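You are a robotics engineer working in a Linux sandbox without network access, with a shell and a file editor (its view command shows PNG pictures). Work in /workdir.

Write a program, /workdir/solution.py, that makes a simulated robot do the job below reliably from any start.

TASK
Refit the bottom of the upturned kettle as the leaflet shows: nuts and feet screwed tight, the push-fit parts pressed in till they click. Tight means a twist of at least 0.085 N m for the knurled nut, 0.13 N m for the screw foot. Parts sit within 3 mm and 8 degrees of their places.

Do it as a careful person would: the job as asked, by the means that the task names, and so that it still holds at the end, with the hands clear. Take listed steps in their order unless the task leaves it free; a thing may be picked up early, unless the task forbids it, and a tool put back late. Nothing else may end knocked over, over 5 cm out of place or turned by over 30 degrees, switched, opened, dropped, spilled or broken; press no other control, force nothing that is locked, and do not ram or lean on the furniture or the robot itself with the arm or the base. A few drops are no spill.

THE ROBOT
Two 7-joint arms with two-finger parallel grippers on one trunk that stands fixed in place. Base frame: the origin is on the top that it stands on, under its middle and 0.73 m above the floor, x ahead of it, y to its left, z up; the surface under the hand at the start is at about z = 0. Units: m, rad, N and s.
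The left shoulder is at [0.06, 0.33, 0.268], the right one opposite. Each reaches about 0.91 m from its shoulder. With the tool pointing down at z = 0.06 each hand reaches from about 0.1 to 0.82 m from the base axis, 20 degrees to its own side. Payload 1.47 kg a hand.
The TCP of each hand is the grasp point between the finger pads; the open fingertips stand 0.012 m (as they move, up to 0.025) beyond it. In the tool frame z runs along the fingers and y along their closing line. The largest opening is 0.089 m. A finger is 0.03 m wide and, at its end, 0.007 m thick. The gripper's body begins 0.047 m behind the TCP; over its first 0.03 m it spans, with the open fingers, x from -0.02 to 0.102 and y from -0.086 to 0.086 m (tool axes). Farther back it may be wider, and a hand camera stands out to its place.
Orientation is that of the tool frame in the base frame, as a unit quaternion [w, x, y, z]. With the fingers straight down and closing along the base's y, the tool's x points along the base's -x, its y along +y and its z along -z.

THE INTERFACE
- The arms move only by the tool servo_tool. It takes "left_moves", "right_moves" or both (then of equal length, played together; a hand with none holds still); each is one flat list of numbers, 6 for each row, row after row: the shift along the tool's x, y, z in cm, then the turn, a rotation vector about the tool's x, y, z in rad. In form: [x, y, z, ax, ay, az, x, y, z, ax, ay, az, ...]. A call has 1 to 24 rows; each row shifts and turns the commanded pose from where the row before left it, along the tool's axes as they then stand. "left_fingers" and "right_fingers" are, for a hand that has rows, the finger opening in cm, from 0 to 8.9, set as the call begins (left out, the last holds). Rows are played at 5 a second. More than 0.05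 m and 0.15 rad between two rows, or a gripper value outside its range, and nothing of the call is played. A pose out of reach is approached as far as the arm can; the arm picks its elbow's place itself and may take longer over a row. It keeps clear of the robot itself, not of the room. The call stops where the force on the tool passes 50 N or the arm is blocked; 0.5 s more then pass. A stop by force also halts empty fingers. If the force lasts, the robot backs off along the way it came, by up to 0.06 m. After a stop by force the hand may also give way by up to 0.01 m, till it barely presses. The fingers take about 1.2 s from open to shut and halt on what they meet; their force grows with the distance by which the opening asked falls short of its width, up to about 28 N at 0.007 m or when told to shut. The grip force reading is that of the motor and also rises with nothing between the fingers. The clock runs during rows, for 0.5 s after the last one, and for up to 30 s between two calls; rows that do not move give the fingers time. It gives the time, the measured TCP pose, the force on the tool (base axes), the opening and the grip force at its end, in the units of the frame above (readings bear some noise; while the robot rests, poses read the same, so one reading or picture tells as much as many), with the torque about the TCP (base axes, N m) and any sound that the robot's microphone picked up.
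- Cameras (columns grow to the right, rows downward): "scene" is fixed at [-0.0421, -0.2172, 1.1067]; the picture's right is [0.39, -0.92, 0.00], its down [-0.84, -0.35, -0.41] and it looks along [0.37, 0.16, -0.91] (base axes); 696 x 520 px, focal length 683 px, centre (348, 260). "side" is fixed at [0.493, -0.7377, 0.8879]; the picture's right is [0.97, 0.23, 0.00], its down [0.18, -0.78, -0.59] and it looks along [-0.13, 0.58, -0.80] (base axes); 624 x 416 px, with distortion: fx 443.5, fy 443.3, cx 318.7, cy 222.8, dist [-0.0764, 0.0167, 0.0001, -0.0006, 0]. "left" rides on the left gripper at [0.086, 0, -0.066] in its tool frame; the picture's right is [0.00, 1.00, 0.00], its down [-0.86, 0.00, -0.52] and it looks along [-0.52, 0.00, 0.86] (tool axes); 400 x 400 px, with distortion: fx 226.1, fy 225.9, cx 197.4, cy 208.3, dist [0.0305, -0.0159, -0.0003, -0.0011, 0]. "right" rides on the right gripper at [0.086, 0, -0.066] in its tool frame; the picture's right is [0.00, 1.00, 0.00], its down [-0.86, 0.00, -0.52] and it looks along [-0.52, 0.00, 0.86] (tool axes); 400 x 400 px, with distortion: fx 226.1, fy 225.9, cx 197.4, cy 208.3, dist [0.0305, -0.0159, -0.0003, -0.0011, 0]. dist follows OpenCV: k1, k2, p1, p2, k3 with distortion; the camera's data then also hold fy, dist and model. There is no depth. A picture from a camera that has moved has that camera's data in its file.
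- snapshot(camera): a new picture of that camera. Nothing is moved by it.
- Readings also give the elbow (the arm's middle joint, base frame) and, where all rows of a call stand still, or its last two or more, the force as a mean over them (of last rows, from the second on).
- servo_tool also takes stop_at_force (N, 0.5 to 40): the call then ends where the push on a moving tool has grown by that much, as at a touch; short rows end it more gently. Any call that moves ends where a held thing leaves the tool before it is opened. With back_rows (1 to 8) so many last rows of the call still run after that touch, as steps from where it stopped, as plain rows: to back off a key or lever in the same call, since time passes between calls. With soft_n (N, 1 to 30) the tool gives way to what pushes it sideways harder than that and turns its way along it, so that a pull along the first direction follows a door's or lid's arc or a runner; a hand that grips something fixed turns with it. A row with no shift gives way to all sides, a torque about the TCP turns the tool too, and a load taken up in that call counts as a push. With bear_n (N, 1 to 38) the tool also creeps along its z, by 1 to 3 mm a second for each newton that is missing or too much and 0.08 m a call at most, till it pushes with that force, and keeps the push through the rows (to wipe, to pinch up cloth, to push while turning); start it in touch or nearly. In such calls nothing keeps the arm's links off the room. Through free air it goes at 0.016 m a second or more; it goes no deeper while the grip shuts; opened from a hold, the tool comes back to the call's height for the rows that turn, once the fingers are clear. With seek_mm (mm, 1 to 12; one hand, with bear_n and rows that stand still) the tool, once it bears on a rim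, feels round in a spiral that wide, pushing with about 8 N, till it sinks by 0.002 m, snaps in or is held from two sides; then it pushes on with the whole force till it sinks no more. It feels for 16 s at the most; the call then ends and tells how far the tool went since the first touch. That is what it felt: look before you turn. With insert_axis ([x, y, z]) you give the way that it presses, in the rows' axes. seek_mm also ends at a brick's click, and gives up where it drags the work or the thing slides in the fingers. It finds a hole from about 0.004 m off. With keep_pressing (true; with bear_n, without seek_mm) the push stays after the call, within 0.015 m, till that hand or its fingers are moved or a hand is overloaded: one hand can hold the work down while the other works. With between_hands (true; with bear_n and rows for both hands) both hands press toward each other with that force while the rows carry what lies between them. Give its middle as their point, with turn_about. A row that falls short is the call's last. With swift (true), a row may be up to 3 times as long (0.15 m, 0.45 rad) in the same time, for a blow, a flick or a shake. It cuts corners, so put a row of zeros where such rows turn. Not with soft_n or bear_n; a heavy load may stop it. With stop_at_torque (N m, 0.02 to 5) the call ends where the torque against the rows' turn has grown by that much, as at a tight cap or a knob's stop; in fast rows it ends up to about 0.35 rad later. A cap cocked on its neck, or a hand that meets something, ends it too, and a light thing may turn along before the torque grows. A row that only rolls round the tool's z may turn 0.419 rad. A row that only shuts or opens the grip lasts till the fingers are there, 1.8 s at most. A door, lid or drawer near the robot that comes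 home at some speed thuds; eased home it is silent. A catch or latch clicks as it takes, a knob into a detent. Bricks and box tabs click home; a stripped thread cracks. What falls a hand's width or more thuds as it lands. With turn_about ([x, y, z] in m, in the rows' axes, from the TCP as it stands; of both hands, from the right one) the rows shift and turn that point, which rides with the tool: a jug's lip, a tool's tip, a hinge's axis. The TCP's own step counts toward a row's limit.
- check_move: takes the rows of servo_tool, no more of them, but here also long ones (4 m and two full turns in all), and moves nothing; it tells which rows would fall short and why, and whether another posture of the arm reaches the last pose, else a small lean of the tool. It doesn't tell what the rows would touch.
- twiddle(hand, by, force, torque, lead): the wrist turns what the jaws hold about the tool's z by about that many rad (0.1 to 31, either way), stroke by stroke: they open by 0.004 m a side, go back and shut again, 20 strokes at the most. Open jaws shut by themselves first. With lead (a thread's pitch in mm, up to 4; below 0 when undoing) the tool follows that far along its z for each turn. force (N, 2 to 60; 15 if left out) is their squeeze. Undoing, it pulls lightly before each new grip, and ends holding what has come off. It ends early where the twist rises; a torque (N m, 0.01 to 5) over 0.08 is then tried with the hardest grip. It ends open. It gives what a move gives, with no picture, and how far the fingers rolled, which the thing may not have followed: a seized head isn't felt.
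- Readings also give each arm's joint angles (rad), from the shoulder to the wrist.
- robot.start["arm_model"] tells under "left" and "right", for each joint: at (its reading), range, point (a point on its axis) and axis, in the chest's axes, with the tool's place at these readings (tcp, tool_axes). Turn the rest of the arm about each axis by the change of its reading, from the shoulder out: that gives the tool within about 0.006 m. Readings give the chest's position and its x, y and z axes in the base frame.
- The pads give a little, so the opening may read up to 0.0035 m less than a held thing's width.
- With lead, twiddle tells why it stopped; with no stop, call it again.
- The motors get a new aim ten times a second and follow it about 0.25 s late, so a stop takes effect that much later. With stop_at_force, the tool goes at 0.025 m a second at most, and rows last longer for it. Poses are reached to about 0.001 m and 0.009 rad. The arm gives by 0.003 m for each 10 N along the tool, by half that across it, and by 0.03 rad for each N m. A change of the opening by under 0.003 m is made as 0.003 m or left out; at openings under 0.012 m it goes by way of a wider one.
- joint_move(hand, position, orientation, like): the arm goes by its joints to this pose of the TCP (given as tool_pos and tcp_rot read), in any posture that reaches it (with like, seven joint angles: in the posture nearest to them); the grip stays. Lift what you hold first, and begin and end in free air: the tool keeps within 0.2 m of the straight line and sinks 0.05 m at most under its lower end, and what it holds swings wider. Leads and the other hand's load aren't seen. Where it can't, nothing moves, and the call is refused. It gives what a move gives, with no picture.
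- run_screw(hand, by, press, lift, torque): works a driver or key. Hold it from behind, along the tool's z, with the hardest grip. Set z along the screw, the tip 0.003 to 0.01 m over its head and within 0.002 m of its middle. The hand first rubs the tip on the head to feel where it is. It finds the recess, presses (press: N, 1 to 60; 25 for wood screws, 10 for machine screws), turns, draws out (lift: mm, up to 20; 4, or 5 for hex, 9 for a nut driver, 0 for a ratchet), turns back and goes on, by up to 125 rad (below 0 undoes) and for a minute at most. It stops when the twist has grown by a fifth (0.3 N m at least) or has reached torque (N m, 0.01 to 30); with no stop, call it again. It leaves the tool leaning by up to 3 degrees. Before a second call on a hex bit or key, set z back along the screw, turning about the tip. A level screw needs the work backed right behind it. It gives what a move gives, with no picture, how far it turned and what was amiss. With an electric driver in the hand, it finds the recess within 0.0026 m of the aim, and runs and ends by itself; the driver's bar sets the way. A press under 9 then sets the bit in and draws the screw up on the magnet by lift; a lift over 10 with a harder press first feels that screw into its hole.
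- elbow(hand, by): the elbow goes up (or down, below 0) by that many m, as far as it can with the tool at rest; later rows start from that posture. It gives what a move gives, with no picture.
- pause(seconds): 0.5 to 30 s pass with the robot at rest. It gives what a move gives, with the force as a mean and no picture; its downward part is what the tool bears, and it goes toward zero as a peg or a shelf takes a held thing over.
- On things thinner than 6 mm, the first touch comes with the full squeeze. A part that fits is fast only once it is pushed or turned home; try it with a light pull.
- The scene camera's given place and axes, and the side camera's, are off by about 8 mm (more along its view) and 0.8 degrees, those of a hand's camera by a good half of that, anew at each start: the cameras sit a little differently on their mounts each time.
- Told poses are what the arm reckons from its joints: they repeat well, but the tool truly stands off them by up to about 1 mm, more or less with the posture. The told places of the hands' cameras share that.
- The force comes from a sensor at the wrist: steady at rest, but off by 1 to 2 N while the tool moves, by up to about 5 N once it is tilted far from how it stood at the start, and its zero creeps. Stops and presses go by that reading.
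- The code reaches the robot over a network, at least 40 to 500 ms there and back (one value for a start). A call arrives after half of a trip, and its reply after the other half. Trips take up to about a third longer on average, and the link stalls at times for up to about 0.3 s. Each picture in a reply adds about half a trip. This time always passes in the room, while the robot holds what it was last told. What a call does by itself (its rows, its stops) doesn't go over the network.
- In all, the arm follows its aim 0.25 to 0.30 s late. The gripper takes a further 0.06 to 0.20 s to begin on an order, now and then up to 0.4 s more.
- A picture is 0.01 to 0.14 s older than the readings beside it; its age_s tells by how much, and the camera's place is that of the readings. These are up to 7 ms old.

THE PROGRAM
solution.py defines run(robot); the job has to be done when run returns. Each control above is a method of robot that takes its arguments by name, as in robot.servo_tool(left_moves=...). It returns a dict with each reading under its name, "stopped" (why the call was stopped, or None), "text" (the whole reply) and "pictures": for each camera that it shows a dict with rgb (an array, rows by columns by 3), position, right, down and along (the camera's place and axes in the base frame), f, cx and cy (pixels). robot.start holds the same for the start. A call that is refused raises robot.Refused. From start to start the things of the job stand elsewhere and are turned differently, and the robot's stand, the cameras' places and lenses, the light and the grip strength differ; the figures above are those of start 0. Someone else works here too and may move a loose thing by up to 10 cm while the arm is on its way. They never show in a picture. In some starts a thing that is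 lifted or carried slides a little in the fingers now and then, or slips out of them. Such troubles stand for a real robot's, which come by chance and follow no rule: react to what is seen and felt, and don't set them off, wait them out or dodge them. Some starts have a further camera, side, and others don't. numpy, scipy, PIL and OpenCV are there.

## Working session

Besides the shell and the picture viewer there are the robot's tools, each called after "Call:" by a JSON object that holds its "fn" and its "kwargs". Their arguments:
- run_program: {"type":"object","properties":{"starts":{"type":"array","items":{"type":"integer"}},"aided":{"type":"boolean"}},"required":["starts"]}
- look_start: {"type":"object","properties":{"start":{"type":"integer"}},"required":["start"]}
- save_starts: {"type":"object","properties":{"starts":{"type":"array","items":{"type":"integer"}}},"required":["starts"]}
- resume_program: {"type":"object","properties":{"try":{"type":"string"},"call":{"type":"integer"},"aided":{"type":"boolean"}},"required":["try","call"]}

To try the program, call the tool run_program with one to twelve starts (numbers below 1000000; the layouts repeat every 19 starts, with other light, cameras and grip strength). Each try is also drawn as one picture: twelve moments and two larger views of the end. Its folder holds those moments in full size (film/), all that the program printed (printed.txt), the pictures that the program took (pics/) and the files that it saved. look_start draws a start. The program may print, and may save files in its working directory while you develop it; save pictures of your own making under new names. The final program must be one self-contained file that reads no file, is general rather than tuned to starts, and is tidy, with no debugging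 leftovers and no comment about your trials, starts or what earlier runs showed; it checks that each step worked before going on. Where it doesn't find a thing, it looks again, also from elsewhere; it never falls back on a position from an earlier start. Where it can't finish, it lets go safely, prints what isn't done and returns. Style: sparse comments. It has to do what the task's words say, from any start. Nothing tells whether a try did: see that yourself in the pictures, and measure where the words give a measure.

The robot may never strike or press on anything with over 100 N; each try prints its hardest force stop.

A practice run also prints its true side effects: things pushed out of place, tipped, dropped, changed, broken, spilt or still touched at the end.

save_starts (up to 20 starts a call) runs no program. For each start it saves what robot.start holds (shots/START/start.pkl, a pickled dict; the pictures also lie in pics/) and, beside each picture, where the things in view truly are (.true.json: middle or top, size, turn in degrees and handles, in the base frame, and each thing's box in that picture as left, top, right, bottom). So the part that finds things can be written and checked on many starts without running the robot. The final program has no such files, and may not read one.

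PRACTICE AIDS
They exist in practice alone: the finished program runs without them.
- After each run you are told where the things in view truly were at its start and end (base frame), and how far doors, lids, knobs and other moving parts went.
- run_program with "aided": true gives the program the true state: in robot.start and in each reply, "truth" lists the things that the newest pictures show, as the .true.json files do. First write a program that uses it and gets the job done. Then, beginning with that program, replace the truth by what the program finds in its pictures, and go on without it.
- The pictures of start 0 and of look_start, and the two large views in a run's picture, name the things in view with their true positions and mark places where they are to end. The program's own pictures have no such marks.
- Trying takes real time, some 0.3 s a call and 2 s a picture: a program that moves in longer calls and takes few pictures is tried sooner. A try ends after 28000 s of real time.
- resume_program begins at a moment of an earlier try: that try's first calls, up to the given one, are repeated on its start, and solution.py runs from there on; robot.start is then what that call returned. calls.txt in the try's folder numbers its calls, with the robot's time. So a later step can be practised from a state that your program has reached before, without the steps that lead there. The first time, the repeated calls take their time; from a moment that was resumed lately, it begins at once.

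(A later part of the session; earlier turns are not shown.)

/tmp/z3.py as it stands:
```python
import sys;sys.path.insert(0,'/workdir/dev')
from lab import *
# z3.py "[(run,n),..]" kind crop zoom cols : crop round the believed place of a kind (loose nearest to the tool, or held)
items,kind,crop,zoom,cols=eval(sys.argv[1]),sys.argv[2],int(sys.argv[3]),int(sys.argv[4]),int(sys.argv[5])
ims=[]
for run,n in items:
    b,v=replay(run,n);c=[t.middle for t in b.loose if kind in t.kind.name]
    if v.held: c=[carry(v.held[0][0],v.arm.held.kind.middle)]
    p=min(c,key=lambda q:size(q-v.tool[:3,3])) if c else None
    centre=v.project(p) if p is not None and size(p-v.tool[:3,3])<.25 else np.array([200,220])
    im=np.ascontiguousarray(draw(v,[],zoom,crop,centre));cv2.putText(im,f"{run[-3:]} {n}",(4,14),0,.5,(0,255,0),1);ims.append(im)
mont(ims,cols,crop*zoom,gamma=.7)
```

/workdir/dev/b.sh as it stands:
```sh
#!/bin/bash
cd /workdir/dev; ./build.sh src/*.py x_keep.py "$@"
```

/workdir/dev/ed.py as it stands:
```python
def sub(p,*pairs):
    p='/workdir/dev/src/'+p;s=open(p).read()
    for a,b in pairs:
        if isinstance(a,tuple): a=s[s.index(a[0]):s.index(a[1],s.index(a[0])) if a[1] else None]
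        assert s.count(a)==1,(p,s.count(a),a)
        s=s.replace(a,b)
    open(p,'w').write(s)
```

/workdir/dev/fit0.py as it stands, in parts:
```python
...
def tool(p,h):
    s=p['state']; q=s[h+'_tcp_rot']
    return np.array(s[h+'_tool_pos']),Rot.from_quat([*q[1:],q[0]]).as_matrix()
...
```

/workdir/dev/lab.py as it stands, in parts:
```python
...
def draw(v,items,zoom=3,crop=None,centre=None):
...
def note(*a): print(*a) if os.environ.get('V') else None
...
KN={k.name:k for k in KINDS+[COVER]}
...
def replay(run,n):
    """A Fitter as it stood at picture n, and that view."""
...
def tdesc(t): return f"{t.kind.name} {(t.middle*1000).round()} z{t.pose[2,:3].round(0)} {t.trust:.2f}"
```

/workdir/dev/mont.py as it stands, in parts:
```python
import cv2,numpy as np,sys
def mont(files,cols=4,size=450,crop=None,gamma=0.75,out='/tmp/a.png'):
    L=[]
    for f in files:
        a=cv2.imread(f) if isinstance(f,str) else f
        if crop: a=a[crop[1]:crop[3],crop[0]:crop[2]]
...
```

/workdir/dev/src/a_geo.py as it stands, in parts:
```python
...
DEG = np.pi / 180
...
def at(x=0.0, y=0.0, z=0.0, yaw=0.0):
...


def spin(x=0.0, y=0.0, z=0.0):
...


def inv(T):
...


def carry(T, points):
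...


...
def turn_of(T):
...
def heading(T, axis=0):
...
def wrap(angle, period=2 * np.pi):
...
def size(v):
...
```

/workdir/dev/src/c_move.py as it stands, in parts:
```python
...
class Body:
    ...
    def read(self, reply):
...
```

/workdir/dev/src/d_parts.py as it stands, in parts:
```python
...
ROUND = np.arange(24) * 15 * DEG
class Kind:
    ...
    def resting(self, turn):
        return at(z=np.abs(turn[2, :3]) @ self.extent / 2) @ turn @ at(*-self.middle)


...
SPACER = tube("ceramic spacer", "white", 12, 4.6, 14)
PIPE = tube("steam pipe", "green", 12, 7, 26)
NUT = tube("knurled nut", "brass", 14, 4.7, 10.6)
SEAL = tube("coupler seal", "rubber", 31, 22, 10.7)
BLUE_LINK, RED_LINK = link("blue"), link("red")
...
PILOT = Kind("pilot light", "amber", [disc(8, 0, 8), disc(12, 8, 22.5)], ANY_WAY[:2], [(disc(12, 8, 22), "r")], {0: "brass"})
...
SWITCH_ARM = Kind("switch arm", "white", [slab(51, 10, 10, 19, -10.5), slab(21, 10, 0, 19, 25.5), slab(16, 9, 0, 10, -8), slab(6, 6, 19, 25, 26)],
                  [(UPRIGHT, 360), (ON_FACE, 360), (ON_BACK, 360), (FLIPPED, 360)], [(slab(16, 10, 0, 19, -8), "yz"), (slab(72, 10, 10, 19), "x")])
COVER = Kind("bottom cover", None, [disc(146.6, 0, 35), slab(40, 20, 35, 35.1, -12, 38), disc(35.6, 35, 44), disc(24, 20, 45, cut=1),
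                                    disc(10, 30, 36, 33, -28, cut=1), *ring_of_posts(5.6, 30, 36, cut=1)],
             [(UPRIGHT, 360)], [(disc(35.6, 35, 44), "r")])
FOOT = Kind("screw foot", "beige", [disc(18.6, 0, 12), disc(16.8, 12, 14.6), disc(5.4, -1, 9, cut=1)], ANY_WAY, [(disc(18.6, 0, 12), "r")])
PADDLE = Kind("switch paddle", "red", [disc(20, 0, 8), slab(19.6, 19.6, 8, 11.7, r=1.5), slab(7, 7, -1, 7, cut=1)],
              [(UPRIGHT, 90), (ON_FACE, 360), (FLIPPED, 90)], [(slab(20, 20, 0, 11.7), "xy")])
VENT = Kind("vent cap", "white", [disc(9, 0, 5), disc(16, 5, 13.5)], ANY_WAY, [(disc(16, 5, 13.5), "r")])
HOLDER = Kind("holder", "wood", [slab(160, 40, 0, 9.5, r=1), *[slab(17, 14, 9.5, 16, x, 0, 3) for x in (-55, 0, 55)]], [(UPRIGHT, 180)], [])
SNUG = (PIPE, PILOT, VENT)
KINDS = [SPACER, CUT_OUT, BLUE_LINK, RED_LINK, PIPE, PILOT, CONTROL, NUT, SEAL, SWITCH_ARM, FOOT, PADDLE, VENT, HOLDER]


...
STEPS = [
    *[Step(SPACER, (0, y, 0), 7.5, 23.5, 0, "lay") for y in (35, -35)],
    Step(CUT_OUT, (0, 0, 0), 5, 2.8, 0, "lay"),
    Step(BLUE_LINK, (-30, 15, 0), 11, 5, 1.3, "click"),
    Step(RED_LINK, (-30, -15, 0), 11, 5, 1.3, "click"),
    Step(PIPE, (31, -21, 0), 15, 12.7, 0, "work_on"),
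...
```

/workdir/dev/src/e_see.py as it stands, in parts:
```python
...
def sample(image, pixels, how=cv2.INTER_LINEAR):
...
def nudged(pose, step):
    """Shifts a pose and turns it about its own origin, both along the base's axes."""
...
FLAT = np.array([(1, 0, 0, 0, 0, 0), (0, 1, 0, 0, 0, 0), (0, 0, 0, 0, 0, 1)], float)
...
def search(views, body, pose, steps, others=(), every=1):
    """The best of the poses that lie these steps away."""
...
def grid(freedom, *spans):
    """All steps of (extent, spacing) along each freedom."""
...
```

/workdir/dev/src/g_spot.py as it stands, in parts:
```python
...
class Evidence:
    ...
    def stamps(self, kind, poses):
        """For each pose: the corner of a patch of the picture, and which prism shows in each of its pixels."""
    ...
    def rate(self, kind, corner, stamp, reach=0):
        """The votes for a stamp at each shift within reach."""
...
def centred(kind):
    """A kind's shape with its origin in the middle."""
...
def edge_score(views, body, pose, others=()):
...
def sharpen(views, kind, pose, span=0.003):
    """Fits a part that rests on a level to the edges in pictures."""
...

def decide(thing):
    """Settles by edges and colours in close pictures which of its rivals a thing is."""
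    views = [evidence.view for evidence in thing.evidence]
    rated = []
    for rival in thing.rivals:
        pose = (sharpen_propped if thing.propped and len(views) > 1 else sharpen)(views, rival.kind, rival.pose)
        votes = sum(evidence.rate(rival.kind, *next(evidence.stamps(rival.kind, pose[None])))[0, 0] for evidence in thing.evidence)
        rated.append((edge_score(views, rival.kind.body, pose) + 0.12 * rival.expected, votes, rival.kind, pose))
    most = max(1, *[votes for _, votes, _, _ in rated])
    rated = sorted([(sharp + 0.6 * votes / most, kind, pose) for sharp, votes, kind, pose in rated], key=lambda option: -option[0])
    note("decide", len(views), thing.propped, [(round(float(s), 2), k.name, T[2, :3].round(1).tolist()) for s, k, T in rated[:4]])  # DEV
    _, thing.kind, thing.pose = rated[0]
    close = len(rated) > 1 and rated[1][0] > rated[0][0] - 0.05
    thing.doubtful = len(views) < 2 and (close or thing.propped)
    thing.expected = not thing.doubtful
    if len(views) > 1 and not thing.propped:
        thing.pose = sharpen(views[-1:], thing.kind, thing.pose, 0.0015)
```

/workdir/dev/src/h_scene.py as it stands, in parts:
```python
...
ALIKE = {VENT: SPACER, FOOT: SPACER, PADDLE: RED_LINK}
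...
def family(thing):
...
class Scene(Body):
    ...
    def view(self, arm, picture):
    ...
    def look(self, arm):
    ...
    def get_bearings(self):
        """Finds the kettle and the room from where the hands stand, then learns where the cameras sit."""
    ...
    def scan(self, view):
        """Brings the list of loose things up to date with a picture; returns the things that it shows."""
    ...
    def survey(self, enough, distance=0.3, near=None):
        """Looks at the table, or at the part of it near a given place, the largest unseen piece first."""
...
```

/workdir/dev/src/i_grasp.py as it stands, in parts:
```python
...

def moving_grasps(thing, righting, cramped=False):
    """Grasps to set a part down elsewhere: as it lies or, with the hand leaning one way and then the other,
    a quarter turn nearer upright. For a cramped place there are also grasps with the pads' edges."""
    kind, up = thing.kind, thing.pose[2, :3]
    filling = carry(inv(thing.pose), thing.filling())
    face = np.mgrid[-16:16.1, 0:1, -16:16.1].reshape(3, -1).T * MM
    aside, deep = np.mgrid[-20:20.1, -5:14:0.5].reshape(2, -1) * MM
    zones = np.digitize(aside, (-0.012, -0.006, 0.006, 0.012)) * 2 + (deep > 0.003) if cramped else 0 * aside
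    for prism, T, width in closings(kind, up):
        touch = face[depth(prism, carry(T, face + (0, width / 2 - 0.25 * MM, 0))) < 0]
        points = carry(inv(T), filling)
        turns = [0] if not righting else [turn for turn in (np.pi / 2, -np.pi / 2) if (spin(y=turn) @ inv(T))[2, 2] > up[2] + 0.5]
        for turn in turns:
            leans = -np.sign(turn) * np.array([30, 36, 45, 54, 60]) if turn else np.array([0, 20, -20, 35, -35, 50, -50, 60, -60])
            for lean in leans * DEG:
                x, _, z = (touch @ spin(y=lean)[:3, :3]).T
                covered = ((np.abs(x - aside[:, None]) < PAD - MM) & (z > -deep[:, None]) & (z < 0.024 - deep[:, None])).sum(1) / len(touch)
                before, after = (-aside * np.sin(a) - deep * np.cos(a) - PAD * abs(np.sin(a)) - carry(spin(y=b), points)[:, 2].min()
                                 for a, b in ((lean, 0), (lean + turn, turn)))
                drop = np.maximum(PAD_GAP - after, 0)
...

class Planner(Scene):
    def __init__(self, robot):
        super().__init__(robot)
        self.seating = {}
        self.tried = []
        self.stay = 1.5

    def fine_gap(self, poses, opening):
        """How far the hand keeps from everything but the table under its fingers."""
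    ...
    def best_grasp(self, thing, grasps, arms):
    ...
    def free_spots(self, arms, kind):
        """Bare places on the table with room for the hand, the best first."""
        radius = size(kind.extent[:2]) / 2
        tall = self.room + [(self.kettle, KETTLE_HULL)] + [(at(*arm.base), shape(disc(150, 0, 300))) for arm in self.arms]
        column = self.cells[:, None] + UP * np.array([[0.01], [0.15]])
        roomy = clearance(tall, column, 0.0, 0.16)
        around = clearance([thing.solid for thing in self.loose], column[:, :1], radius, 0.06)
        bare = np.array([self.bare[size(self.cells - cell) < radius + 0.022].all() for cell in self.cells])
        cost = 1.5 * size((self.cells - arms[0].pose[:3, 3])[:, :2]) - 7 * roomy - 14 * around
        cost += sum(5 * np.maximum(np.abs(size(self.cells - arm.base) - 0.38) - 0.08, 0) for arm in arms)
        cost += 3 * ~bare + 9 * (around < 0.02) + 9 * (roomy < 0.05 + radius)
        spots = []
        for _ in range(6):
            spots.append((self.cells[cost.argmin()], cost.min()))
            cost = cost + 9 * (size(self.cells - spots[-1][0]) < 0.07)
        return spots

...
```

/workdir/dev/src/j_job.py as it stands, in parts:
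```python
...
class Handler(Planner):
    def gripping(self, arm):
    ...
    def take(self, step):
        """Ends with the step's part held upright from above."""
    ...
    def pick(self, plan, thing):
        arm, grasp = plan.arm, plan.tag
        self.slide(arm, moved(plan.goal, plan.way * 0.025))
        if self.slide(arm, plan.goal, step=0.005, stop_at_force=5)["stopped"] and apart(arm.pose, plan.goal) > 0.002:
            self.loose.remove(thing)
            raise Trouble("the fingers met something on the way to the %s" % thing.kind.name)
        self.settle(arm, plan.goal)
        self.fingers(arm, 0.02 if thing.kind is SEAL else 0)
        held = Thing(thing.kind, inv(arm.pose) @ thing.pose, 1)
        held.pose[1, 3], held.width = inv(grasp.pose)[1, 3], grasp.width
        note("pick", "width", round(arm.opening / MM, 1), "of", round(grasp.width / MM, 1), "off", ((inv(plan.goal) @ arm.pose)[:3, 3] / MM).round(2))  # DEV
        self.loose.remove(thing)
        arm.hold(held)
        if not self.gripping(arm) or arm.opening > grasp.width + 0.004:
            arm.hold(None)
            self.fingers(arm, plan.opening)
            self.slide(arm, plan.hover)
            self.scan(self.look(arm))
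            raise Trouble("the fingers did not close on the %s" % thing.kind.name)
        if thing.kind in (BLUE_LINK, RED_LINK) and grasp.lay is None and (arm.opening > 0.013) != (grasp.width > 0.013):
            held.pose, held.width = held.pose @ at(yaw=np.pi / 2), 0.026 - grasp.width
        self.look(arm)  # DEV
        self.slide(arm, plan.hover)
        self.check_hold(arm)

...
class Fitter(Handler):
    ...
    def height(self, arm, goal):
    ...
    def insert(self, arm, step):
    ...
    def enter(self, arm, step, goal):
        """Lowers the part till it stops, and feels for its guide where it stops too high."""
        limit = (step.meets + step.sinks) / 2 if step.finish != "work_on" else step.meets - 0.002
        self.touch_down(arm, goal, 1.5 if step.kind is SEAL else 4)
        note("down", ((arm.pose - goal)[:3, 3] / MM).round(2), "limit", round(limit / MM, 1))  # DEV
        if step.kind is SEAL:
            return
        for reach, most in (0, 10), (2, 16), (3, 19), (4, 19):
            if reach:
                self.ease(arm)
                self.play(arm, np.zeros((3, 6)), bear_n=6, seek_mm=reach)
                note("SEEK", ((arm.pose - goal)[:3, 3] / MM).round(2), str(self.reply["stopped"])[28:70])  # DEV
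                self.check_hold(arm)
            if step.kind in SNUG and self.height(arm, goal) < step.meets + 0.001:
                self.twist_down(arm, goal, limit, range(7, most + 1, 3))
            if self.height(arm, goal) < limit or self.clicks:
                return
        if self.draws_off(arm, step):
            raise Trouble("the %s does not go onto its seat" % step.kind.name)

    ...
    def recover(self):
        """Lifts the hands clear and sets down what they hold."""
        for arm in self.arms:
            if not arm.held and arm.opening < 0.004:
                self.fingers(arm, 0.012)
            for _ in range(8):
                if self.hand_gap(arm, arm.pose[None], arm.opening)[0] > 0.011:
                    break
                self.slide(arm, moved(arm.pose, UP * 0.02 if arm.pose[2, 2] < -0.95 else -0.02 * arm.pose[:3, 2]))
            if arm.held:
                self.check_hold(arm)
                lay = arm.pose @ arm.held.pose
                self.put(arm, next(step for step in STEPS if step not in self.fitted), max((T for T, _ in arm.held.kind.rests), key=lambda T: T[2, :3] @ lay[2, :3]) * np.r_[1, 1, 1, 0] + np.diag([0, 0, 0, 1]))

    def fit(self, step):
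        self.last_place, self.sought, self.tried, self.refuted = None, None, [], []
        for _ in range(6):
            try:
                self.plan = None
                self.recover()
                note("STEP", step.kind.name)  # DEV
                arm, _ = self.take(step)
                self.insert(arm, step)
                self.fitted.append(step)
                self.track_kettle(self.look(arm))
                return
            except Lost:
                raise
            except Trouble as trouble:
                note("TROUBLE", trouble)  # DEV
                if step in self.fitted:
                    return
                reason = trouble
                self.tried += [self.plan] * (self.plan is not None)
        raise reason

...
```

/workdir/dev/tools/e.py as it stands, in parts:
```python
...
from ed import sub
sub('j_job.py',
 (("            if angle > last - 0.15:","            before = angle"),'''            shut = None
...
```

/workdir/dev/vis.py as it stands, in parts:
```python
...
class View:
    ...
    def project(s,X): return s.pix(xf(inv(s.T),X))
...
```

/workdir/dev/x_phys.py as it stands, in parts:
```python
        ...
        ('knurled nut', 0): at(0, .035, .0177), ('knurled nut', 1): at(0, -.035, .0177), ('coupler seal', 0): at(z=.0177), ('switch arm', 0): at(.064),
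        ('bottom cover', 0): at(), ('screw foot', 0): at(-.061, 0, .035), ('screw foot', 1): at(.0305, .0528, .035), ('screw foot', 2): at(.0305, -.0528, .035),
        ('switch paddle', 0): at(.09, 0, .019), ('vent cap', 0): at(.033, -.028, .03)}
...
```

```bash
cd /workdir && cat dev/ed.py && python3 - <<'E'
import sys;sys.path.insert(0,'dev')
from ed import sub
sub('d_parts.py',("""        return at(z=np.abs(turn[2, :3]) @ self.extent / 2) @ turn @ at(*-self.middle)
""","""        body, down = self.body[self.body[:, 7] == 0], -turn[2, :3]
        lowest = (body[:, :2] @ down[:2] + (body[:, 2:4] - body[:, 4:5]) @ np.abs(down[:2]) + body[:, 4] * size(down[:2])
                  + (body[:, 5:7] * down[2]).max(1)).max()
        return at(z=lowest - down @ self.middle) @ turn @ at(*-self.middle)
"""),
("SNUG = (PIPE, PILOT, VENT)\n","SNUG = (PIPE, PILOT, VENT)\nTUBES = (SPACER, PIPE, NUT, SEAL)\n"))
sub('g_spot.py',(("def decide(thing):","    most = max(1,"),'''def pointings(views, rival):
    """The outline of a stubby part on its side hardly tells which way it points, so the edges choose among all turns."""
    kind = rival.kind
    if abs(rival.pose[2, 2]) > 0.7 or kind.extent[2] > 0.02 or rival.expected:
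        return [rival.pose]
    body, pose = centred(kind), rival.pose @ at(*kind.middle)
    fits = [search(views, body, nudged(pose, FLAT[2] * yaw), grid(FLAT, (0.002, 0.001), (0.002, 0.001))) for yaw in ROUND]
    best = np.argmax([edge_score(views, body, T) for T in fits])
    return [fits[i] @ at(*-kind.middle) for i in (best, best - 12)]


def hole_score(view, kind, pose):
    """Counts for a pose that shows a part's blind hole where the picture is dark, and against it where it is not."""
    sight = view.pose[:3, 3] - pose[:3, 3]
    if kind not in (FOOT, PADDLE) or sight @ pose[:3, 2] > -0.3 * size(sight):
        return 0.0
    hole, face = (np.median(sample(view.rgb, view.project(carry(pose, radius * np.c_[np.cos(ROUND), np.sin(ROUND), 0 * ROUND]))).max(1))
                  for radius in (0.001, 0.0065))
    return np.clip(0.6 * np.log((face + 5) / (hole + 5)) - 0.17, -0.2, 0.2)


def decide(thing):
    """Settles by edges and colours in close pictures which of its rivals a thing is."""
    views = [evidence.view for evidence in thing.evidence]
    rated = []
    for rival in thing.rivals:
        for pose in pointings(views, rival):
            pose = (sharpen_propped if thing.propped and len(views) > 1 else sharpen)(views, rival.kind, pose)
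            votes = sum(evidence.rate(rival.kind, *next(evidence.stamps(rival.kind, pose[None])))[0, 0] for evidence in thing.evidence)
            hole = max([hole_score(view, rival.kind, pose) for view in views], key=abs)
            rated.append((edge_score(views, rival.kind.body, pose) + hole + 0.12 * rival.expected, votes, rival.kind, pose))
'''))
E
sed -n '/^def decide/,$p' dev/src/g_spot.py
```

```text
def sub(p,*pairs):
    p='/workdir/dev/src/'+p;s=open(p).read()
    for a,b in pairs:
        if isinstance(a,tuple): a=s[s.index(a[0]):s.index(a[1],s.index(a[0])) if a[1] else None]
        assert s.count(a)==1,(p,s.count(a),a)
        s=s.replace(a,b)
    open(p,'w').write(s)
def decide(thing):
    """Settles by edges and colours in close pictures which of its rivals a thing is."""
    views = [evidence.view for evidence in thing.evidence]
    rated = []
    for rival in thing.rivals:
        for pose in pointings(views, rival):
            pose = (sharpen_propped if thing.propped and len(views) > 1 else sharpen)(views, rival.kind, pose)
            votes = sum(evidence.rate(rival.kind, *next(evidence.stamps(rival.kind, pose[None])))[0, 0] for evidence in thing.evidence)
            hole = max([hole_score(view, rival.kind, pose) for view in views], key=abs)
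            rated.append((edge_score(views, rival.kind.body, pose) + hole + 0.12 * rival.expected, votes, rival.kind, pose))
    most = max(1, *[votes for _, votes, _, _ in rated])
    rated = sorted([(sharp + 0.6 * votes / most, kind, pose) for sharp, votes, kind, pose in rated], key=lambda option: -option[0])
    note("decide", len(views), thing.propped, [(round(float(s), 2), k.name, T[2, :3].round(1).tolist()) for s, k, T in rated[:4]])  # DEV
    _, thing.kind, thing.pose = rated[0]
    close = len(rated) > 1 and rated[1][0] > rated[0][0] - 0.05
    thing.doubtful = len(views) < 2 and (close or thing.propped)
    thing.expected = not thing.doubtful
    if len(views) > 1 and not thing.propped:
        thing.pose = sharpen(views[-1:], thing.kind, thing.pose, 0.0015)
```

```bash
cd /workdir && python3 - <<'E'
import sys;sys.path.insert(0,'dev')
from ed import sub
sub('g_spot.py',("""    close = len(rated) > 1 and rated[1][0] > rated[0][0] - 0.05
    thing.doubtful = len(views) < 2 and (close or thing.propped)
""","""    lead = min([rated[0][0] - score for score, kind, pose in rated if kind is not thing.kind or not lie_alike(kind, pose, thing.pose)], default=1)
    thing.doubtful = lead < (0.06, 0.03, -1)[len(views) - 1] or thing.propped and len(views) < 2
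"""),("def decide(thing):",'''def lie_alike(kind, one, other):
    change = inv(one) @ other
    along = abs(change[2, 2]) if kind in TUBES else change[2, 2]
    return along > 0.9 and not (kind.period and abs(wrap(heading(change), kind.period)) > 0.4)


def decide(thing):'''))
sub('i_grasp.py',("""        cost += 3 * ~bare + 9""","""        cost += 3 * (~bare | (np.abs(self.cells[:, 1]) + radius > 0.54)) + 9"""))
sub('j_job.py',("""        if not self.gripping(arm) or arm.opening > grasp.width + 0.004:
""","""        leeway = 0.004 if grasp.lay is not None else 0.0025
        if not self.gripping(arm) or thing.kind is not SEAL and abs(arm.opening - grasp.width) > leeway:
"""),
("""            if self.height(arm, goal) < limit or self.clicks:
                return
""","""            if size((arm.pose - goal)[:2, 3]) > 0.0065:
                break
            if self.height(arm, goal) < limit or self.clicks:
                return
"""),
(("                lay = arm.pose @ arm.held.pose\n","    def fit("),"""                up = (arm.pose @ arm.held.pose)[2, :3]
                lay = spin(*turn_of(max((T for T, _ in arm.held.kind.rests), key=lambda T: T[2, :3] @ up)))
                placed = self.put(arm, STEPS[len(self.fitted)], lay)
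                placed.expected, placed.doubtful = False, placed.kind is not COVER

"""))
src=open('dev/src/i_grasp.py').read()
f=src[src.index('def moving_grasps'):src.index('class Planner')].replace('def moving_grasps','def tipping_grasps').replace('> up[2] + 0.5','< up[2] - 0.5')
open('dev/x_tip.py','w').write('\n\n'+f+'''
class Done(Exception): pass
class Tipper(Fitter):
    tipping = 0; tipped = []
    def known(self, kind):
        out = super().known(kind)
        return [t for t in out if not self.tipping or kind is COVER or all(size(t.middle - p) > 0.03 for p in self.tipped)]
    def plan_grasp(self, thing, step):
        if not self.tipping: return super().plan_grasp(thing, step)
        plan = self.best_grasp(thing, tipping_grasps(thing, True), self.arms)
        if plan is None: raise Done
        return plan
    def put(self, arm, step, lay):
        placed = super().put(arm, step, lay)
        if self.tipping == 1:
            self.tipped.append(placed.middle); placed.expected = False; placed.trust = 0.3
            self.scan(self.look(arm))
            raise Done
        self.tipping -= self.tipping > 0
        return placed
    def work(self):
        for view in self.get_bearings(): self.scan(view)
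        self.survey(self.complete)
        rng = np.random.default_rng(int(self.robot.start['pictures']['left']['rgb'].sum()))
        for step in STEPS:
            if step.kind in (COVER, BLUE_LINK, RED_LINK, PILOT, SWITCH_ARM, SEAL) or rng.random() < 0.35: continue
            self.last_place, self.sought, self.tried, self.refuted = None, None, [], []
            self.tipping = 1 + (step.kind not in TUBES and rng.random() < 0.45)
            note('TIP', step.kind.name, self.tipping)
            try: self.take(step)
            except Done: pass
            except Trouble as t:
                note('tip trouble', t); self.tipping = 0
                try: self.recover()
                except Trouble: pass
        self.tipping = 0
        self.loose = []; self.seen[:] = False
        self.survey(self.complete)
        for step in STEPS: self.fit(step)
Fitter = Tipper
''')
E
cat > /tmp/dc.py <<'E'
import sys;sys.path.insert(0,'/workdir/dev')
import os;os.environ['V']='1'
from lab import *
run,kind=sys.argv[1],sys.argv[3]
for n in eval(sys.argv[2]):
    b,v=replay(run,n);os.environ['V']=''
    f=[t for t in b.scan(v) if family(t) is ALIKE.get(KN[kind],KN[kind]) and t.evidence]
    os.environ['V']='1'
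    if f:
        t=min(f,key=lambda t:size(t.middle-v.tool[:3,3]));t0=time.time();print(n,end=' ');decide(t);print('   ',t.doubtful,round(time.time()-t0,1),tdesc(t),t.pose[:3,2].round(1))
E
python3 /tmp/dc.py 040_start80 "[121,122,125,128,133,143,152,157]" "screw foot" | sed "s/'screw foot', //g"
```

```text
121 decide 1 False [(1.01, [0.0, 0.0, 1.0]), (0.93, [0.0, 1.0, 0.0]), (0.89, [0.0, 0.0, -1.0]), (0.89, [0.0, 1.0, 0.0])]
    False 0.3 screw foot [ 290. -184.    7.] z[0. 0. 1.] 0.80 [0. 0. 1.]
122 decide 1 False [(1.11, [0.0, 0.0, 1.0]), (0.94, [0.0, 1.0, 0.0]), (0.83, [0.0, 1.0, 0.0]), (0.81, [0.0, 0.0, -1.0])]
    False 0.4 screw foot [ 290. -184.    7.] z[0. 0. 1.] 0.62 [0. 0. 1.]
125 decide 1 False [(1.42, [0.0, 1.0, 0.0]), (1.21, [0.0, 1.0, 0.0]), (0.83, [0.0, 0.0, 1.0]), (0.79, [0.0, 0.0, -1.0])]
    False 0.3 screw foot [438. 201.   9.] z[0. 1. 0.] 0.36 [-0.9 -0.5  0. ]
128 decide 1 False [(1.28, [0.0, 0.0, -1.0]), (1.03, [0.0, 0.0, 1.0]), (0.72, [0.0, 1.0, 0.0]), (0.6, [0.0, 1.0, 0.0])]
    False 0.3 screw foot [439. 302.   7.] z[ 0.  0. -1.] 0.61 [ 0. -0. -1.]
133 decide 1 False [(1.04, [0.0, 0.0, 1.0]), (0.89, [0.0, 1.0, 0.0]), (0.83, [0.0, 0.0, -1.0]), (0.75, [0.0, 1.0, 0.0])]
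    False 0.3 screw foot [ 283. -234.    7.] z[0. 0. 1.] 0.70 [0. 0. 1.]
143 decide 1 False [(0.99, [0.0, 1.0, 0.0]), (0.91, [0.0, 0.0, 1.0]), (0.83, [0.0, 1.0, 0.0]), (0.67, [0.0, 0.0, -1.0])]
    False 0.3 screw foot [461. 341.   9.] z[0. 1. 0.] 0.44 [0.5 0.9 0. ]
152 decide 1 False [(0.9, [0.0, 0.0, 1.0]), (0.86, [0.0, 1.0, 0.0]), (0.81, [0.0, 1.0, 0.0]), (0.72, [0.0, 0.0, -1.0])]
    True 0.3 screw foot [461. 327.   7.] z[0. 0. 1.] 0.51 [0. 0. 1.]
157 decide 1 False [(0.95, [0.0, 1.0, 0.0]), (0.87, [0.0, 0.0, 1.0]), (0.82, [0.0, 1.0, 0.0]), (0.69, [0.0, 0.0, -1.0])]
    False 0.3 screw foot [439. 259.   9.] z[0. 1. 0.] 0.50 [0.5 0.9 0. ]
```

```bash
cd /workdir && cat > /tmp/dd.py <<'E'
import sys;sys.path.insert(0,'/workdir/dev')
from lab import *
run,kind=sys.argv[1],sys.argv[3];ims=[]
for n in eval(sys.argv[2]):
    b,v=replay(run,n)
    f=[t for t in b.scan(v) if family(t) is ALIKE.get(KN[kind],KN[kind]) and t.evidence]
    t=min(f,key=lambda t:size(t.middle-v.tool[:3,3]));c=v.project(t.middle)
    r=[r for r in t.rivals if r.kind is KN[kind] and abs(r.pose[2,2])<.5][0]
    body,pose=centred(r.kind),r.pose@at(*r.kind.middle)
    fits=[sharpen([v],r.kind,nudged(pose,FLAT[2]*y)@at(*-r.kind.middle)) for y in ROUND]
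    sc=[edge_score([v],r.kind.body,T) for T in fits];print(n,np.round(sc,2),[round(heading(T,2)/DEG) for T in fits])
    u=[r for r in t.rivals if r.kind is KN[kind] and r.pose[2,2]>.5][0];U=sharpen([v],u.kind,u.pose);print('up',edge_score([v],u.kind.body,U))
    P=sharpen([v],r.kind,pointings([v],r)[0])
    for T in (P,fits[np.argmax(sc)],U): ims.append(draw(v,[(T,r.kind.body)],6,50,c))
mont(ims,6,250,gamma=.7)
E
python3 /tmp/dd.py 040_start80 "[143,152]" "screw foot"
```

```text
143 [0.39 0.38 0.37 0.27 0.26 0.19 0.15 0.22 0.22 0.42 0.42 0.42 0.42 0.42 0.32 0.27 0.17 0.19 0.27 0.23 0.24 0.38 0.39 0.39] [-119, -115, -109, -37, -37, -49, -38, -10, -9, 61, 62, 62, 61, 62, 79, 90, 150, 155, 152, -179, -163, -124, -119, -119]
up 0.30909339671771635
152 [0.29 0.27 0.27 0.37 0.37 0.37 0.33 0.3  0.23 0.23 0.25 0.25 0.26 0.25 0.25 0.34 0.33 0.34 0.34 0.27 0.21 0.29 0.29 0.29] [166, -138, -138, -114, -114, -114, -109, -95, -74, -18, -11, -12, -6, 31, 48, 67, 67, 78, 78, 91, 137, 163, 165, 165]
up 0.2986280142867679
```

View /tmp/a.png

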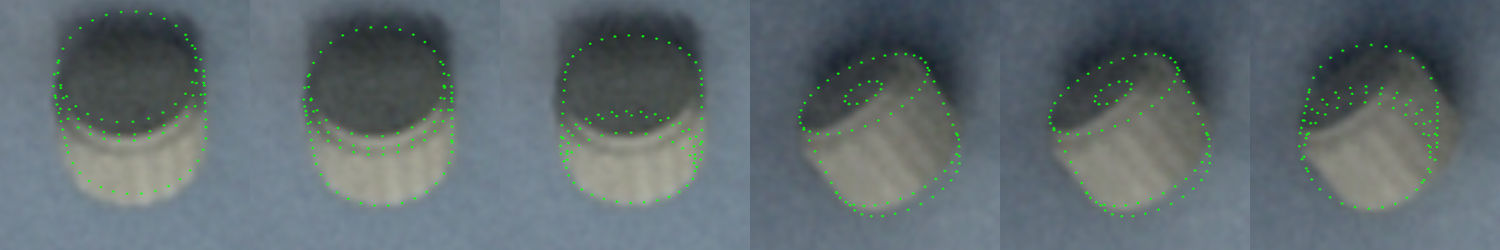

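```bash
cd /workdir && python3 - <<'E'
import sys;sys.path.insert(0,'dev')
from ed import sub
sub('g_spot.py',("nudged(pose, FLAT[2] * yaw), grid(FLAT, (0.002, 0.001), (0.002, 0.001)))","nudged(pose, FLAT[2] * yaw), grid(FLAT, (0.0045, 0.00075), (0.0045, 0.00075)))"))
E
cp /tmp/z3.py /tmp/dc.py /tmp/dd.py dev/tools/; dev/b.sh x_tip.py && python3 -c "import solution"
```

```text
2383 /workdir/solution.py
```

Call:
{"fn": "run_program", "kwargs": {"starts": [96,100,101,104,105,107,109,110], "aided": true}}

```text
start 96: the program ran to its end; ended at 4726 s after 2924 calls; force stops 0; side effects: none; picture: runs/041_start96/film.png
truly, at the start (base frame, m): thermal cut-out middle [0.329, 0.056, 0.007], turned -116.0 degrees; kettle control middle [0.235, -0.04, 0.015], turned 13.0 degrees; ceramic spacer middle [0.345, -0.171, 0.007], turned 134.0 degrees; ceramic spacer middle [0.584, 0.151, 0.007], turned 122.0 degrees; steam pipe middle [0.45, 0.311, 0.013], turned 107.0 degrees; coupler seal middle [0.447, -0.314, 0.006], turned 5.0 degrees; bottom cover middle [0.587, -0.366, 0.022], turned 95.0 degrees; knurled nut middle [0.225, 0.189, 0.006], turned 165.0 degrees; knurled nut middle [0.573, 0.031, 0.006], turned -173.0 degrees; red link middle [0.498, 0.327, 0.006], turned 116.0 degrees; blue link middle [0.514, 0.128, 0.006], turned -5.0 degrees; pilot light middle [0.488, 0.217, 0.006], turned -3.0 degrees; switch arm middle [0.198, -0.188, 0.005], turned 157.0 degrees; switch paddle middle [0.275, 0.187, 0.006], turned 45.0 degrees; screw foot middle [0.287, -0.154, 0.007], turned 42.0 degrees; screw foot middle [0.39, -0.247, 0.007], turned 59.0 degrees
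truly, at the end (base frame, m): thermal cut-out middle [0.455, -0.071, 0.161], turned 84.0 degrees; kettle control middle [0.455, -0.071, 0.182], turned 90.0 degrees; steam pipe middle [0.434, -0.101, 0.167], turned 159.0 degrees; coupler seal middle [0.455, -0.07, 0.177], turned 96.0 degrees; bottom cover middle [0.456, -0.07, 0.177], turned -91.0 degrees; red link middle [0.44, -0.041, 0.166], turned -90.0 degrees; blue link middle [0.47, -0.041, 0.166], turned -90.0 degrees; pilot light middle [0.476, -0.102, 0.166], turned 15.0 degrees; switch arm middle [0.454, -0.135, 0.167], turned -91.0 degrees; switch paddle middle [0.454, -0.161, 0.179], turned 180.0 degrees; screw foot middle [0.456, -0.01, 0.197], turned 51.0 degrees; screw foot middle [0.402, -0.101, 0.197], turned 47.0 degrees; screw foot middle [0.508, -0.102, 0.197], turned 117.0 degrees; vent cap middle [0.427, -0.103, 0.193], turned 175.0 degrees
All parts are fitted.
sim 4726 real 4633 cpu 687 seeks 7
 4363.1 2680 TROUBLE the switch paddle does not go onto its seat
 4467.7 2725 TROUBLE the switch paddle does not go onto its seat

start 100: the program ran to its end; ended at 3050 s after 1765 calls; force stops 0; side effects: none; picture: runs/041_start100/film.png
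truly, at the start (base frame, m): thermal cut-out middle [0.459, 0.178, 0.007], turned -116.0 degrees; kettle control middle [0.368, 0.099, 0.015], turned -90.0 degrees; ceramic spacer middle [0.307, 0.039, 0.007], turned 91.0 degrees; ceramic spacer middle [0.459, 0.248, 0.007], turned 99.0 degrees; steam pipe middle [0.512, 0.105, 0.013], turned 66.0 degrees; coupler seal middle [0.296, -0.028, 0.006], turned 176.0 degrees; bottom cover middle [0.573, -0.351, 0.022], turned 151.0 degrees; knurled nut middle [0.573, 0.042, 0.006], turned -142.0 degrees; knurled nut middle [0.557, 0.229, 0.006], turned -116.0 degrees; red link middle [0.542, 0.153, 0.006], turned 151.0 degrees; blue link middle [0.273, 0.268, 0.006], turned -29.0 degrees; pilot light middle [0.392, 0.212, 0.006], turned 40.0 degrees; switch arm middle [0.394, 0.342, 0.005], turned -14.0 degrees; switch paddle middle [0.263, -0.112, 0.006], turned 126.0 degrees; screw foot middle [0.261, 0.077, 0.007], turned 70.0 degrees; screw foot middle [0.409, -0.234, 0.007], turned 2.0 degrees
truly, at the end (base frame, m): kettle control middle [0.453, -0.019, 0.182], turned -89.0 degrees; ceramic spacer middle [0.419, -0.019, 0.161], turned -100.0 degrees; ceramic spacer middle [0.489, -0.018, 0.161], turned -176.0 degrees; coupler seal middle [0.454, -0.019, 0.177], turned 71.0 degrees; bottom cover middle [0.454, -0.018, 0.177], turned -89.0 degrees; knurled nut middle [0.419, -0.019, 0.177], turned -33.0 degrees; blue link middle [0.469, 0.012, 0.166], turned -89.0 degrees; pilot light middle [0.476, -0.049, 0.166], turned -29.0 degrees; switch arm middle [0.455, -0.083, 0.167], turned -89.0 degrees; switch paddle middle [0.455, -0.109, 0.179], turned 90.0 degrees; screw foot middle [0.454, 0.042, 0.197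], turned -29.0 degrees; screw foot middle [0.402, -0.05, 0.197], turned -32.0 degrees; screw foot middle [0.507, -0.049, 0.197], turned 24.0 degrees; vent cap middle [0.427, -0.052, 0.193], turned -166.0 degrees
All parts are fitted.
sim 3050 real 3086 cpu 322 seeks 1

start 101: the program ran to its end; ended at 2032 s after 1314 calls; force stops 0; side effects: none; picture: runs/041_start101/film.png
truly, at the start (base frame, m): thermal cut-out middle [0.192, 0.22, 0.007], turned -143.0 degrees; kettle control middle [0.528, 0.249, 0.015], turned 102.0 degrees; ceramic spacer middle [0.272, -0.109, 0.007], turned 6.0 degrees; ceramic spacer middle [0.51, 0.11, 0.007], turned 155.0 degrees; steam pipe middle [0.448, 0.221, 0.013], turned 33.0 degrees; coupler seal middle [0.347, -0.137, 0.006], turned 173.0 degrees; bottom cover middle [0.472, -0.375, 0.022], turned -154.0 degrees; knurled nut middle [0.472, 0.134, 0.006], turned -18.0 degrees; knurled nut middle [0.283, 0.174, 0.006], turned 18.0 degrees; red link middle [0.503, 0.348, 0.006], turned -15.0 degrees; blue link middle [0.321, -0.047, 0.006], turned -103.0 degrees; pilot light middle [0.213, 0.058, 0.006], turned 21.0 degrees; switch arm middle [0.576, 0.15, 0.005], turned -82.0 degrees; switch paddle middle [0.22, -0.197, 0.006], turned -80.0 degrees; screw foot middle [0.261, -0.265, 0.007], turned 20.0 degrees; screw foot middle [0.296, -0.165, 0.007], turned 150.0 degrees
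truly, at the end (base frame, m): 
Stopped: the seal does not go down
Not done: coupler seal, switch arm, bottom cover, screw foot, screw foot, screw foot, switch paddle, vent cap
sim 2032 real 2172 cpu 193 seeks 1

start 104: the program ran to its end; ended at 2532 s after 1611 calls; force stops 0; side effects: none; picture: runs/041_start104/film.png
truly, at the start (base frame, m): thermal cut-out middle [0.424, 0.182, 0.007], turned -10.0 degrees; kettle control middle [0.595, 0.003, 0.015], turned -96.0 degrees; ceramic spacer middle [0.47, 0.37, 0.007], turned 179.0 degrees; ceramic spacer middle [0.231, -0.066, 0.007], turned -81.0 degrees; steam pipe middle [0.281, 0.018, 0.013], turned 121.0 degrees; coupler seal middle [0.366, -0.195, 0.006], turned 9.0 degrees; bottom cover middle [0.491, -0.341, 0.022], turned 77.0 degrees; knurled nut middle [0.351, 0.38, 0.006], turned -56.0 degrees; knurled nut middle [0.495, 0.294, 0.006], turned -111.0 degrees; red link middle [0.423, 0.319, 0.006], turned 124.0 degrees; blue link middle [0.302, 0.344, 0.006], turned -34.0 degrees; pilot light middle [0.108, 0.2, 0.006], turned -90.0 degrees; switch arm middle [0.234, 0.125, 0.005], turned -87.0 degrees; switch paddle middle [0.172, -0.103, 0.006], turned -52.0 degrees; screw foot middle [0.551, -0.072, 0.007], turned 65.0 degrees; screw foot middle [0.151, -0.235, 0.007], turned 26.0 degrees
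truly, at the end (base frame, m): kettle control middle [0.404, -0.019, 0.182], turned -89.0 degrees; ceramic spacer middle [0.439, -0.018, 0.161], turned -96.0 degrees; steam pipe middle [0.383, -0.05, 0.167], turned -135.0 degrees; coupler seal middle [0.404, -0.018, 0.177], turned -27.0 degrees; bottom cover middle [0.405, -0.018, 0.177], turned -89.0 degrees; knurled nut middle [0.439, -0.018, 0.177], turned -88.0 degrees; blue link middle [0.419, 0.011, 0.166], turned -89.0 degrees; pilot light middle [0.425, -0.049, 0.167], turned -127.0 degrees; switch arm middle [0.405, -0.083, 0.167], turned -89.0 degrees; switch paddle middle [0.405, -0.109, 0.179], turned 179.0 degrees; screw foot middle [0.403, 0.042, 0.197], turned -101.0 degrees; screw foot middle [0.457, -0.049, 0.197], turned 48.0 degrees; screw foot middle [0.352, -0.05, 0.197], turned 11.0 degrees; vent cap middle [0.377, -0.051, 0.193], turned -66.0 degrees
All parts are fitted.
sim 2532 real 2701 cpu 254 seeks 5
 1772.0 1168 HEARD thud
 1772.0 1168 TROUBLE stopped (right hand): the held thing left the tool; the commanded pos
 1772.0 1168 TROUBLE the bottom cover slipped out

start 105: the program ran to its end; ended at 1544 s after 888 calls; force stops 1, the hardest at 50 N; side effects: none; picture: runs/041_start105/film.png
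truly, at the start (base frame, m): thermal cut-out middle [0.407, 0.191, 0.007], turned 53.0 degrees; kettle control middle [0.459, 0.259, 0.015], turned 9.0 degrees; ceramic spacer middle [0.435, 0.353, 0.007], turned -60.0 degrees; ceramic spacer middle [0.383, 0.296, 0.007], turned 120.0 degrees; steam pipe middle [0.27, 0.197, 0.013], turned -86.0 degrees; coupler seal middle [0.612, -0.025, 0.006], turned -147.0 degrees; bottom cover middle [0.413, -0.368, 0.022], turned -109.0 degrees; knurled nut middle [0.545, 0.319, 0.006], turned 152.0 degrees; knurled nut middle [0.517, 0.257, 0.006], turned 81.0 degrees; red link middle [0.502, 0.152, 0.006], turned 67.0 degrees; blue link middle [0.4, 0.401, 0.006], turned 2.0 degrees; pilot light middle [0.451, 0.141, 0.006], turned 140.0 degrees; switch arm middle [0.216, -0.027, 0.005], turned -12.0 degrees; switch paddle middle [0.171, 0.085, 0.006], turned 45.0 degrees; screw foot middle [0.415, -0.183, 0.007], turned 147.0 degrees; screw foot middle [0.64, 0.026, 0.007], turned -134.0 degrees
truly, at the end (base frame, m): thermal cut-out middle [0.454, 0.032, 0.161], turned -112.0 degrees; kettle control middle [0.355, 0.469, 0.015], turned 78.0 degrees; ceramic spacer middle [0.419, 0.031, 0.161], turned -140.0 degrees; ceramic spacer middle [0.489, 0.032, 0.161], turned 41.0 degrees; steam pipe middle [0.433, 0.0, 0.167], turned -99.0 degrees; coupler seal middle [0.612, -0.025, 0.006], turned -147.0 degrees; bottom cover middle [0.413, -0.368, 0.022], turned -109.0 degrees; red link middle [0.439, 0.061, 0.166], turned -89.0 degrees; blue link middle [0.469, 0.062, 0.166], turned 91.0 degrees; pilot light middle [0.475, 0.001, 0.167], turned -18.0 degrees; switch arm middle [0.216, -0.027, 0.005], turned -12.0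 degrees; switch paddle middle [0.221, 0.1, 0.01], turned -60.0 degrees; screw foot middle [0.516, -0.231, 0.007], turned -128.0 degrees; screw foot middle [0.64, 0.026, 0.007], turned -134.0 degrees; screw foot middle [0.357, -0.24, 0.007], turned -164.0 degrees; vent cap middle [0.366, 0.133, 0.008], turned 167.0 degrees
Stopped: the fingers did not close on the kettle control
Not done: kettle control, knurled nut, knurled nut, coupler seal, switch arm, bottom cover, screw foot, screw foot, screw foot, switch paddle, vent cap
sim 1544 real 1498 cpu 261 seeks 2
 1414.6  814 TROUBLE the fingers did not close on the kettle control
 1440.6  827 TROUBLE the fingers did not close on the kettle control
 1464.5  841 TROUBLE the fingers did not close on the kettle control
 1487.3  852 TROUBLE the fingers did not close on the kettle control

start 107: the program ran to its end; ended at 2953 s after 1657 calls; force stops 0; side effects: none; picture: runs/041_start107/film.png
truly, at the start (base frame, m): thermal cut-out middle [0.315, -0.139, 0.007], turned -117.0 degrees; kettle control middle [0.508, 0.16, 0.015], turned 108.0 degrees; ceramic spacer middle [0.334, -0.197, 0.007], turned -112.0 degrees; ceramic spacer middle [0.655, -0.045, 0.007], turned -161.0 degrees; steam pipe middle [0.527, 0.226, 0.013], turned 148.0 degrees; coupler seal middle [0.506, -0.307, 0.006], turned -95.0 degrees; bottom cover middle [0.631, -0.155, 0.022], turned -92.0 degrees; knurled nut middle [0.474, 0.041, 0.006], turned -73.0 degrees; knurled nut middle [0.211, -0.055, 0.006], turned -60.0 degrees; red link middle [0.172, -0.184, 0.006], turned -133.0 degrees; blue link middle [0.273, 0.054, 0.006], turned -58.0 degrees; pilot light middle [0.384, 0.053, 0.006], turned -69.0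 degrees; switch arm middle [0.435, 0.275, 0.005], turned -57.0 degrees; switch paddle middle [0.296, -0.233, 0.006], turned 171.0 degrees; screw foot middle [0.252, -0.316, 0.007], turned 10.0 degrees; screw foot middle [0.285, -0.03, 0.007], turned -112.0 degrees
truly, at the end (base frame, m): thermal cut-out middle [0.456, -0.068, 0.161], turned -99.0 degrees; kettle control middle [0.455, -0.068, 0.182], turned 89.0 degrees; ceramic spacer middle [0.49, -0.069, 0.161], turned -113.0 degrees; ceramic spacer middle [0.42, -0.069, 0.161], turned -73.0 degrees; steam pipe middle [0.434, -0.099, 0.167], turned -171.0 degrees; coupler seal middle [0.456, -0.068, 0.177], turned -141.0 degrees; bottom cover middle [0.455, -0.067, 0.177], turned -90.0 degrees; knurled nut middle [0.49, -0.068, 0.177], turned -102.0 degrees; red link middle [0.44, -0.038, 0.166], turned -89.0 degrees; blue link middle [0.47, -0.038, 0.166], turned -90.0 degrees; pilot light middle [0.476, -0.099, 0.166], turned 179.0 degrees; switch arm middle [0.456, -0.132, 0.167], turned -89.0 degrees; switch paddle middle [0.38, -0.439, 0.01], turned -151.0 degrees; screw foot middle [0.772, -0.061, 0.009], turned 126.0 degrees; screw foot middle [0.455, -0.007, 0.197], turned -149.0 degrees; screw foot middle [0.508, -0.099, 0.197], turned 126.0 degrees
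Stopped: no screw foot is to be seen
Not done: screw foot, switch paddle, vent cap
sim 2952 real 2812 cpu 231 seeks 4
 2437.9 1395 HEARD thud, thud
 2446.3 1399 TROUBLE the screw foot slipped out

start 109: the program ran to its end; ended at 3394 s after 2078 calls; force stops 0; side effects: none; picture: runs/041_start109/film.png
truly, at the start (base frame, m): thermal cut-out middle [0.542, 0.242, 0.007], turned 29.0 degrees; kettle control middle [0.415, 0.12, 0.015], turned 57.0 degrees; ceramic spacer middle [0.548, -0.078, 0.007], turned -73.0 degrees; ceramic spacer middle [0.6, -0.188, 0.007], turned -110.0 degrees; steam pipe middle [0.345, 0.166, 0.013], turned -102.0 degrees; coupler seal middle [0.214, -0.042, 0.006], turned -25.0 degrees; bottom cover middle [0.283, -0.444, 0.022], turned 151.0 degrees; knurled nut middle [0.451, 0.272, 0.006], turned -164.0 degrees; knurled nut middle [0.343, 0.315, 0.006], turned 43.0 degrees; red link middle [0.514, 0.121, 0.006], turned -45.0 degrees; blue link middle [0.228, 0.367, 0.006], turned 13.0 degrees; pilot light middle [0.401, 0.056, 0.006], turned -38.0 degrees; switch arm middle [0.392, -0.277, 0.005], turned -32.0 degrees; switch paddle middle [0.191, 0.034, 0.006], turned 159.0 degrees; screw foot middle [0.262, -0.102, 0.007], turned -175.0 degrees; screw foot middle [0.529, -0.032, 0.007], turned 27.0 degrees
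truly, at the end (base frame, m): thermal cut-out middle [0.406, -0.069, 0.163], turned 82.0 degrees; kettle control middle [0.52, -0.321, 0.015], turned 55.0 degrees; ceramic spacer middle [0.44, -0.069, 0.161], turned -111.0 degrees; ceramic spacer middle [0.37, -0.069, 0.161], turned -75.0 degrees; steam pipe middle [0.384, -0.1, 0.167], turned -96.0 degrees; coupler seal middle [0.214, -0.042, 0.006], turned -25.0 degrees; bottom cover middle [0.28, -0.444, 0.022], turned 151.0 degrees; knurled nut middle [0.322, 0.359, 0.006], turned -118.0 degrees; red link middle [0.39, -0.039, 0.166], turned 91.0 degrees; blue link middle [0.42, -0.039, 0.166], turned -89.0 degrees; pilot light middle [0.427, -0.1, 0.166], turned -24.0 degrees; switch arm middle [0.375, -0.3, 0.005], turned -67.0 degrees; switch paddle middle [0.18, -0.119, 0.01], turned -1.0 degrees; screw foot middle [0.262, -0.102, 0.007], turned -175.0 degrees; screw foot middle [0.529, -0.032, 0.007], turned 27.0 degrees; screw foot middle [0.443, -0.426, 0.009], turned -104.0 degrees
Stopped: the kettle control stays too high
Not done: kettle control, knurled nut, knurled nut, coupler seal, switch arm, bottom cover, screw foot, screw foot, screw foot, switch paddle, vent cap
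sim 3394 real 2858 cpu 577 seeks 5
  181.3   95 HEARD thud
 3033.8 1827 TROUBLE the kettle control stays too high
 3084.9 1868 TROUBLE the kettle control stays too high
 3194.6 1924 TROUBLE the kettle control stays too high

start 110: the program ran to its end; ended at 3163 s after 1915 calls; force stops 0; side effects: none; picture: runs/041_start110/film.png
truly, at the start (base frame, m): thermal cut-out middle [0.542, 0.27, 0.007], turned 100.0 degrees; kettle control middle [0.489, 0.092, 0.015], turned 110.0 degrees; ceramic spacer middle [0.353, 0.355, 0.007], turned -163.0 degrees; ceramic spacer middle [0.589, -0.178, 0.007], turned -105.0 degrees; steam pipe middle [0.386, 0.386, 0.013], turned -156.0 degrees; coupler seal middle [0.203, -0.276, 0.006], turned -75.0 degrees; bottom cover middle [0.477, -0.369, 0.022], turned 62.0 degrees; knurled nut middle [0.573, -0.097, 0.006], turned -89.0 degrees; knurled nut middle [0.304, 0.253, 0.006], turned 142.0 degrees; red link middle [0.227, 0.019, 0.006], turned 4.0 degrees; blue link middle [0.556, 0.159, 0.006], turned 111.0 degrees; pilot light middle [0.311, -0.1, 0.006], turned -20.0 degrees; switch arm middle [0.152, 0.075, 0.005], turned -148.0 degrees; switch paddle middle [0.566, 0.065, 0.006], turned -126.0 degrees; screw foot middle [0.259, -0.278, 0.007], turned -152.0 degrees; screw foot middle [0.633, -0.198, 0.007], turned -107.0 degrees
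truly, at the end (base frame, m): thermal cut-out middle [0.457, -0.069, 0.161], turned 68.0 degrees; kettle control middle [0.457, -0.07, 0.182], turned 89.0 degrees; steam pipe middle [0.435, -0.1, 0.167], turned 156.0 degrees; coupler seal middle [0.457, -0.07, 0.177], turned -71.0 degrees; bottom cover middle [0.456, -0.069, 0.177], turned -91.0 degrees; knurled nut middle [0.421, -0.069, 0.177], turned 65.0 degrees; red link middle [0.442, -0.039, 0.166], turned 90.0 degrees; blue link middle [0.472, -0.039, 0.166], turned -90.0 degrees; pilot light middle [0.477, -0.101, 0.166], turned -37.0 degrees; switch arm middle [0.455, -0.133, 0.167], turned -91.0 degrees; switch paddle middle [0.455, -0.159, 0.179], turned -2.0 degrees; screw foot middle [0.509, -0.1, 0.197], turned -124.0 degrees; screw foot middle [0.457, -0.008, 0.197], turned -87.0 degrees; screw foot middle [0.403, -0.099, 0.197], turned -52.0 degrees; vent cap middle [0.427, -0.102, 0.193], turned -101.0 degrees
All parts are fitted.
sim 3163 real 3211 cpu 363 seeks 2
 1529.2  915 TROUBLE stopped (left hand): the held thing left the tool; the commanded pose
 1529.2  915 TROUBLE the knurled nut slipped out
```

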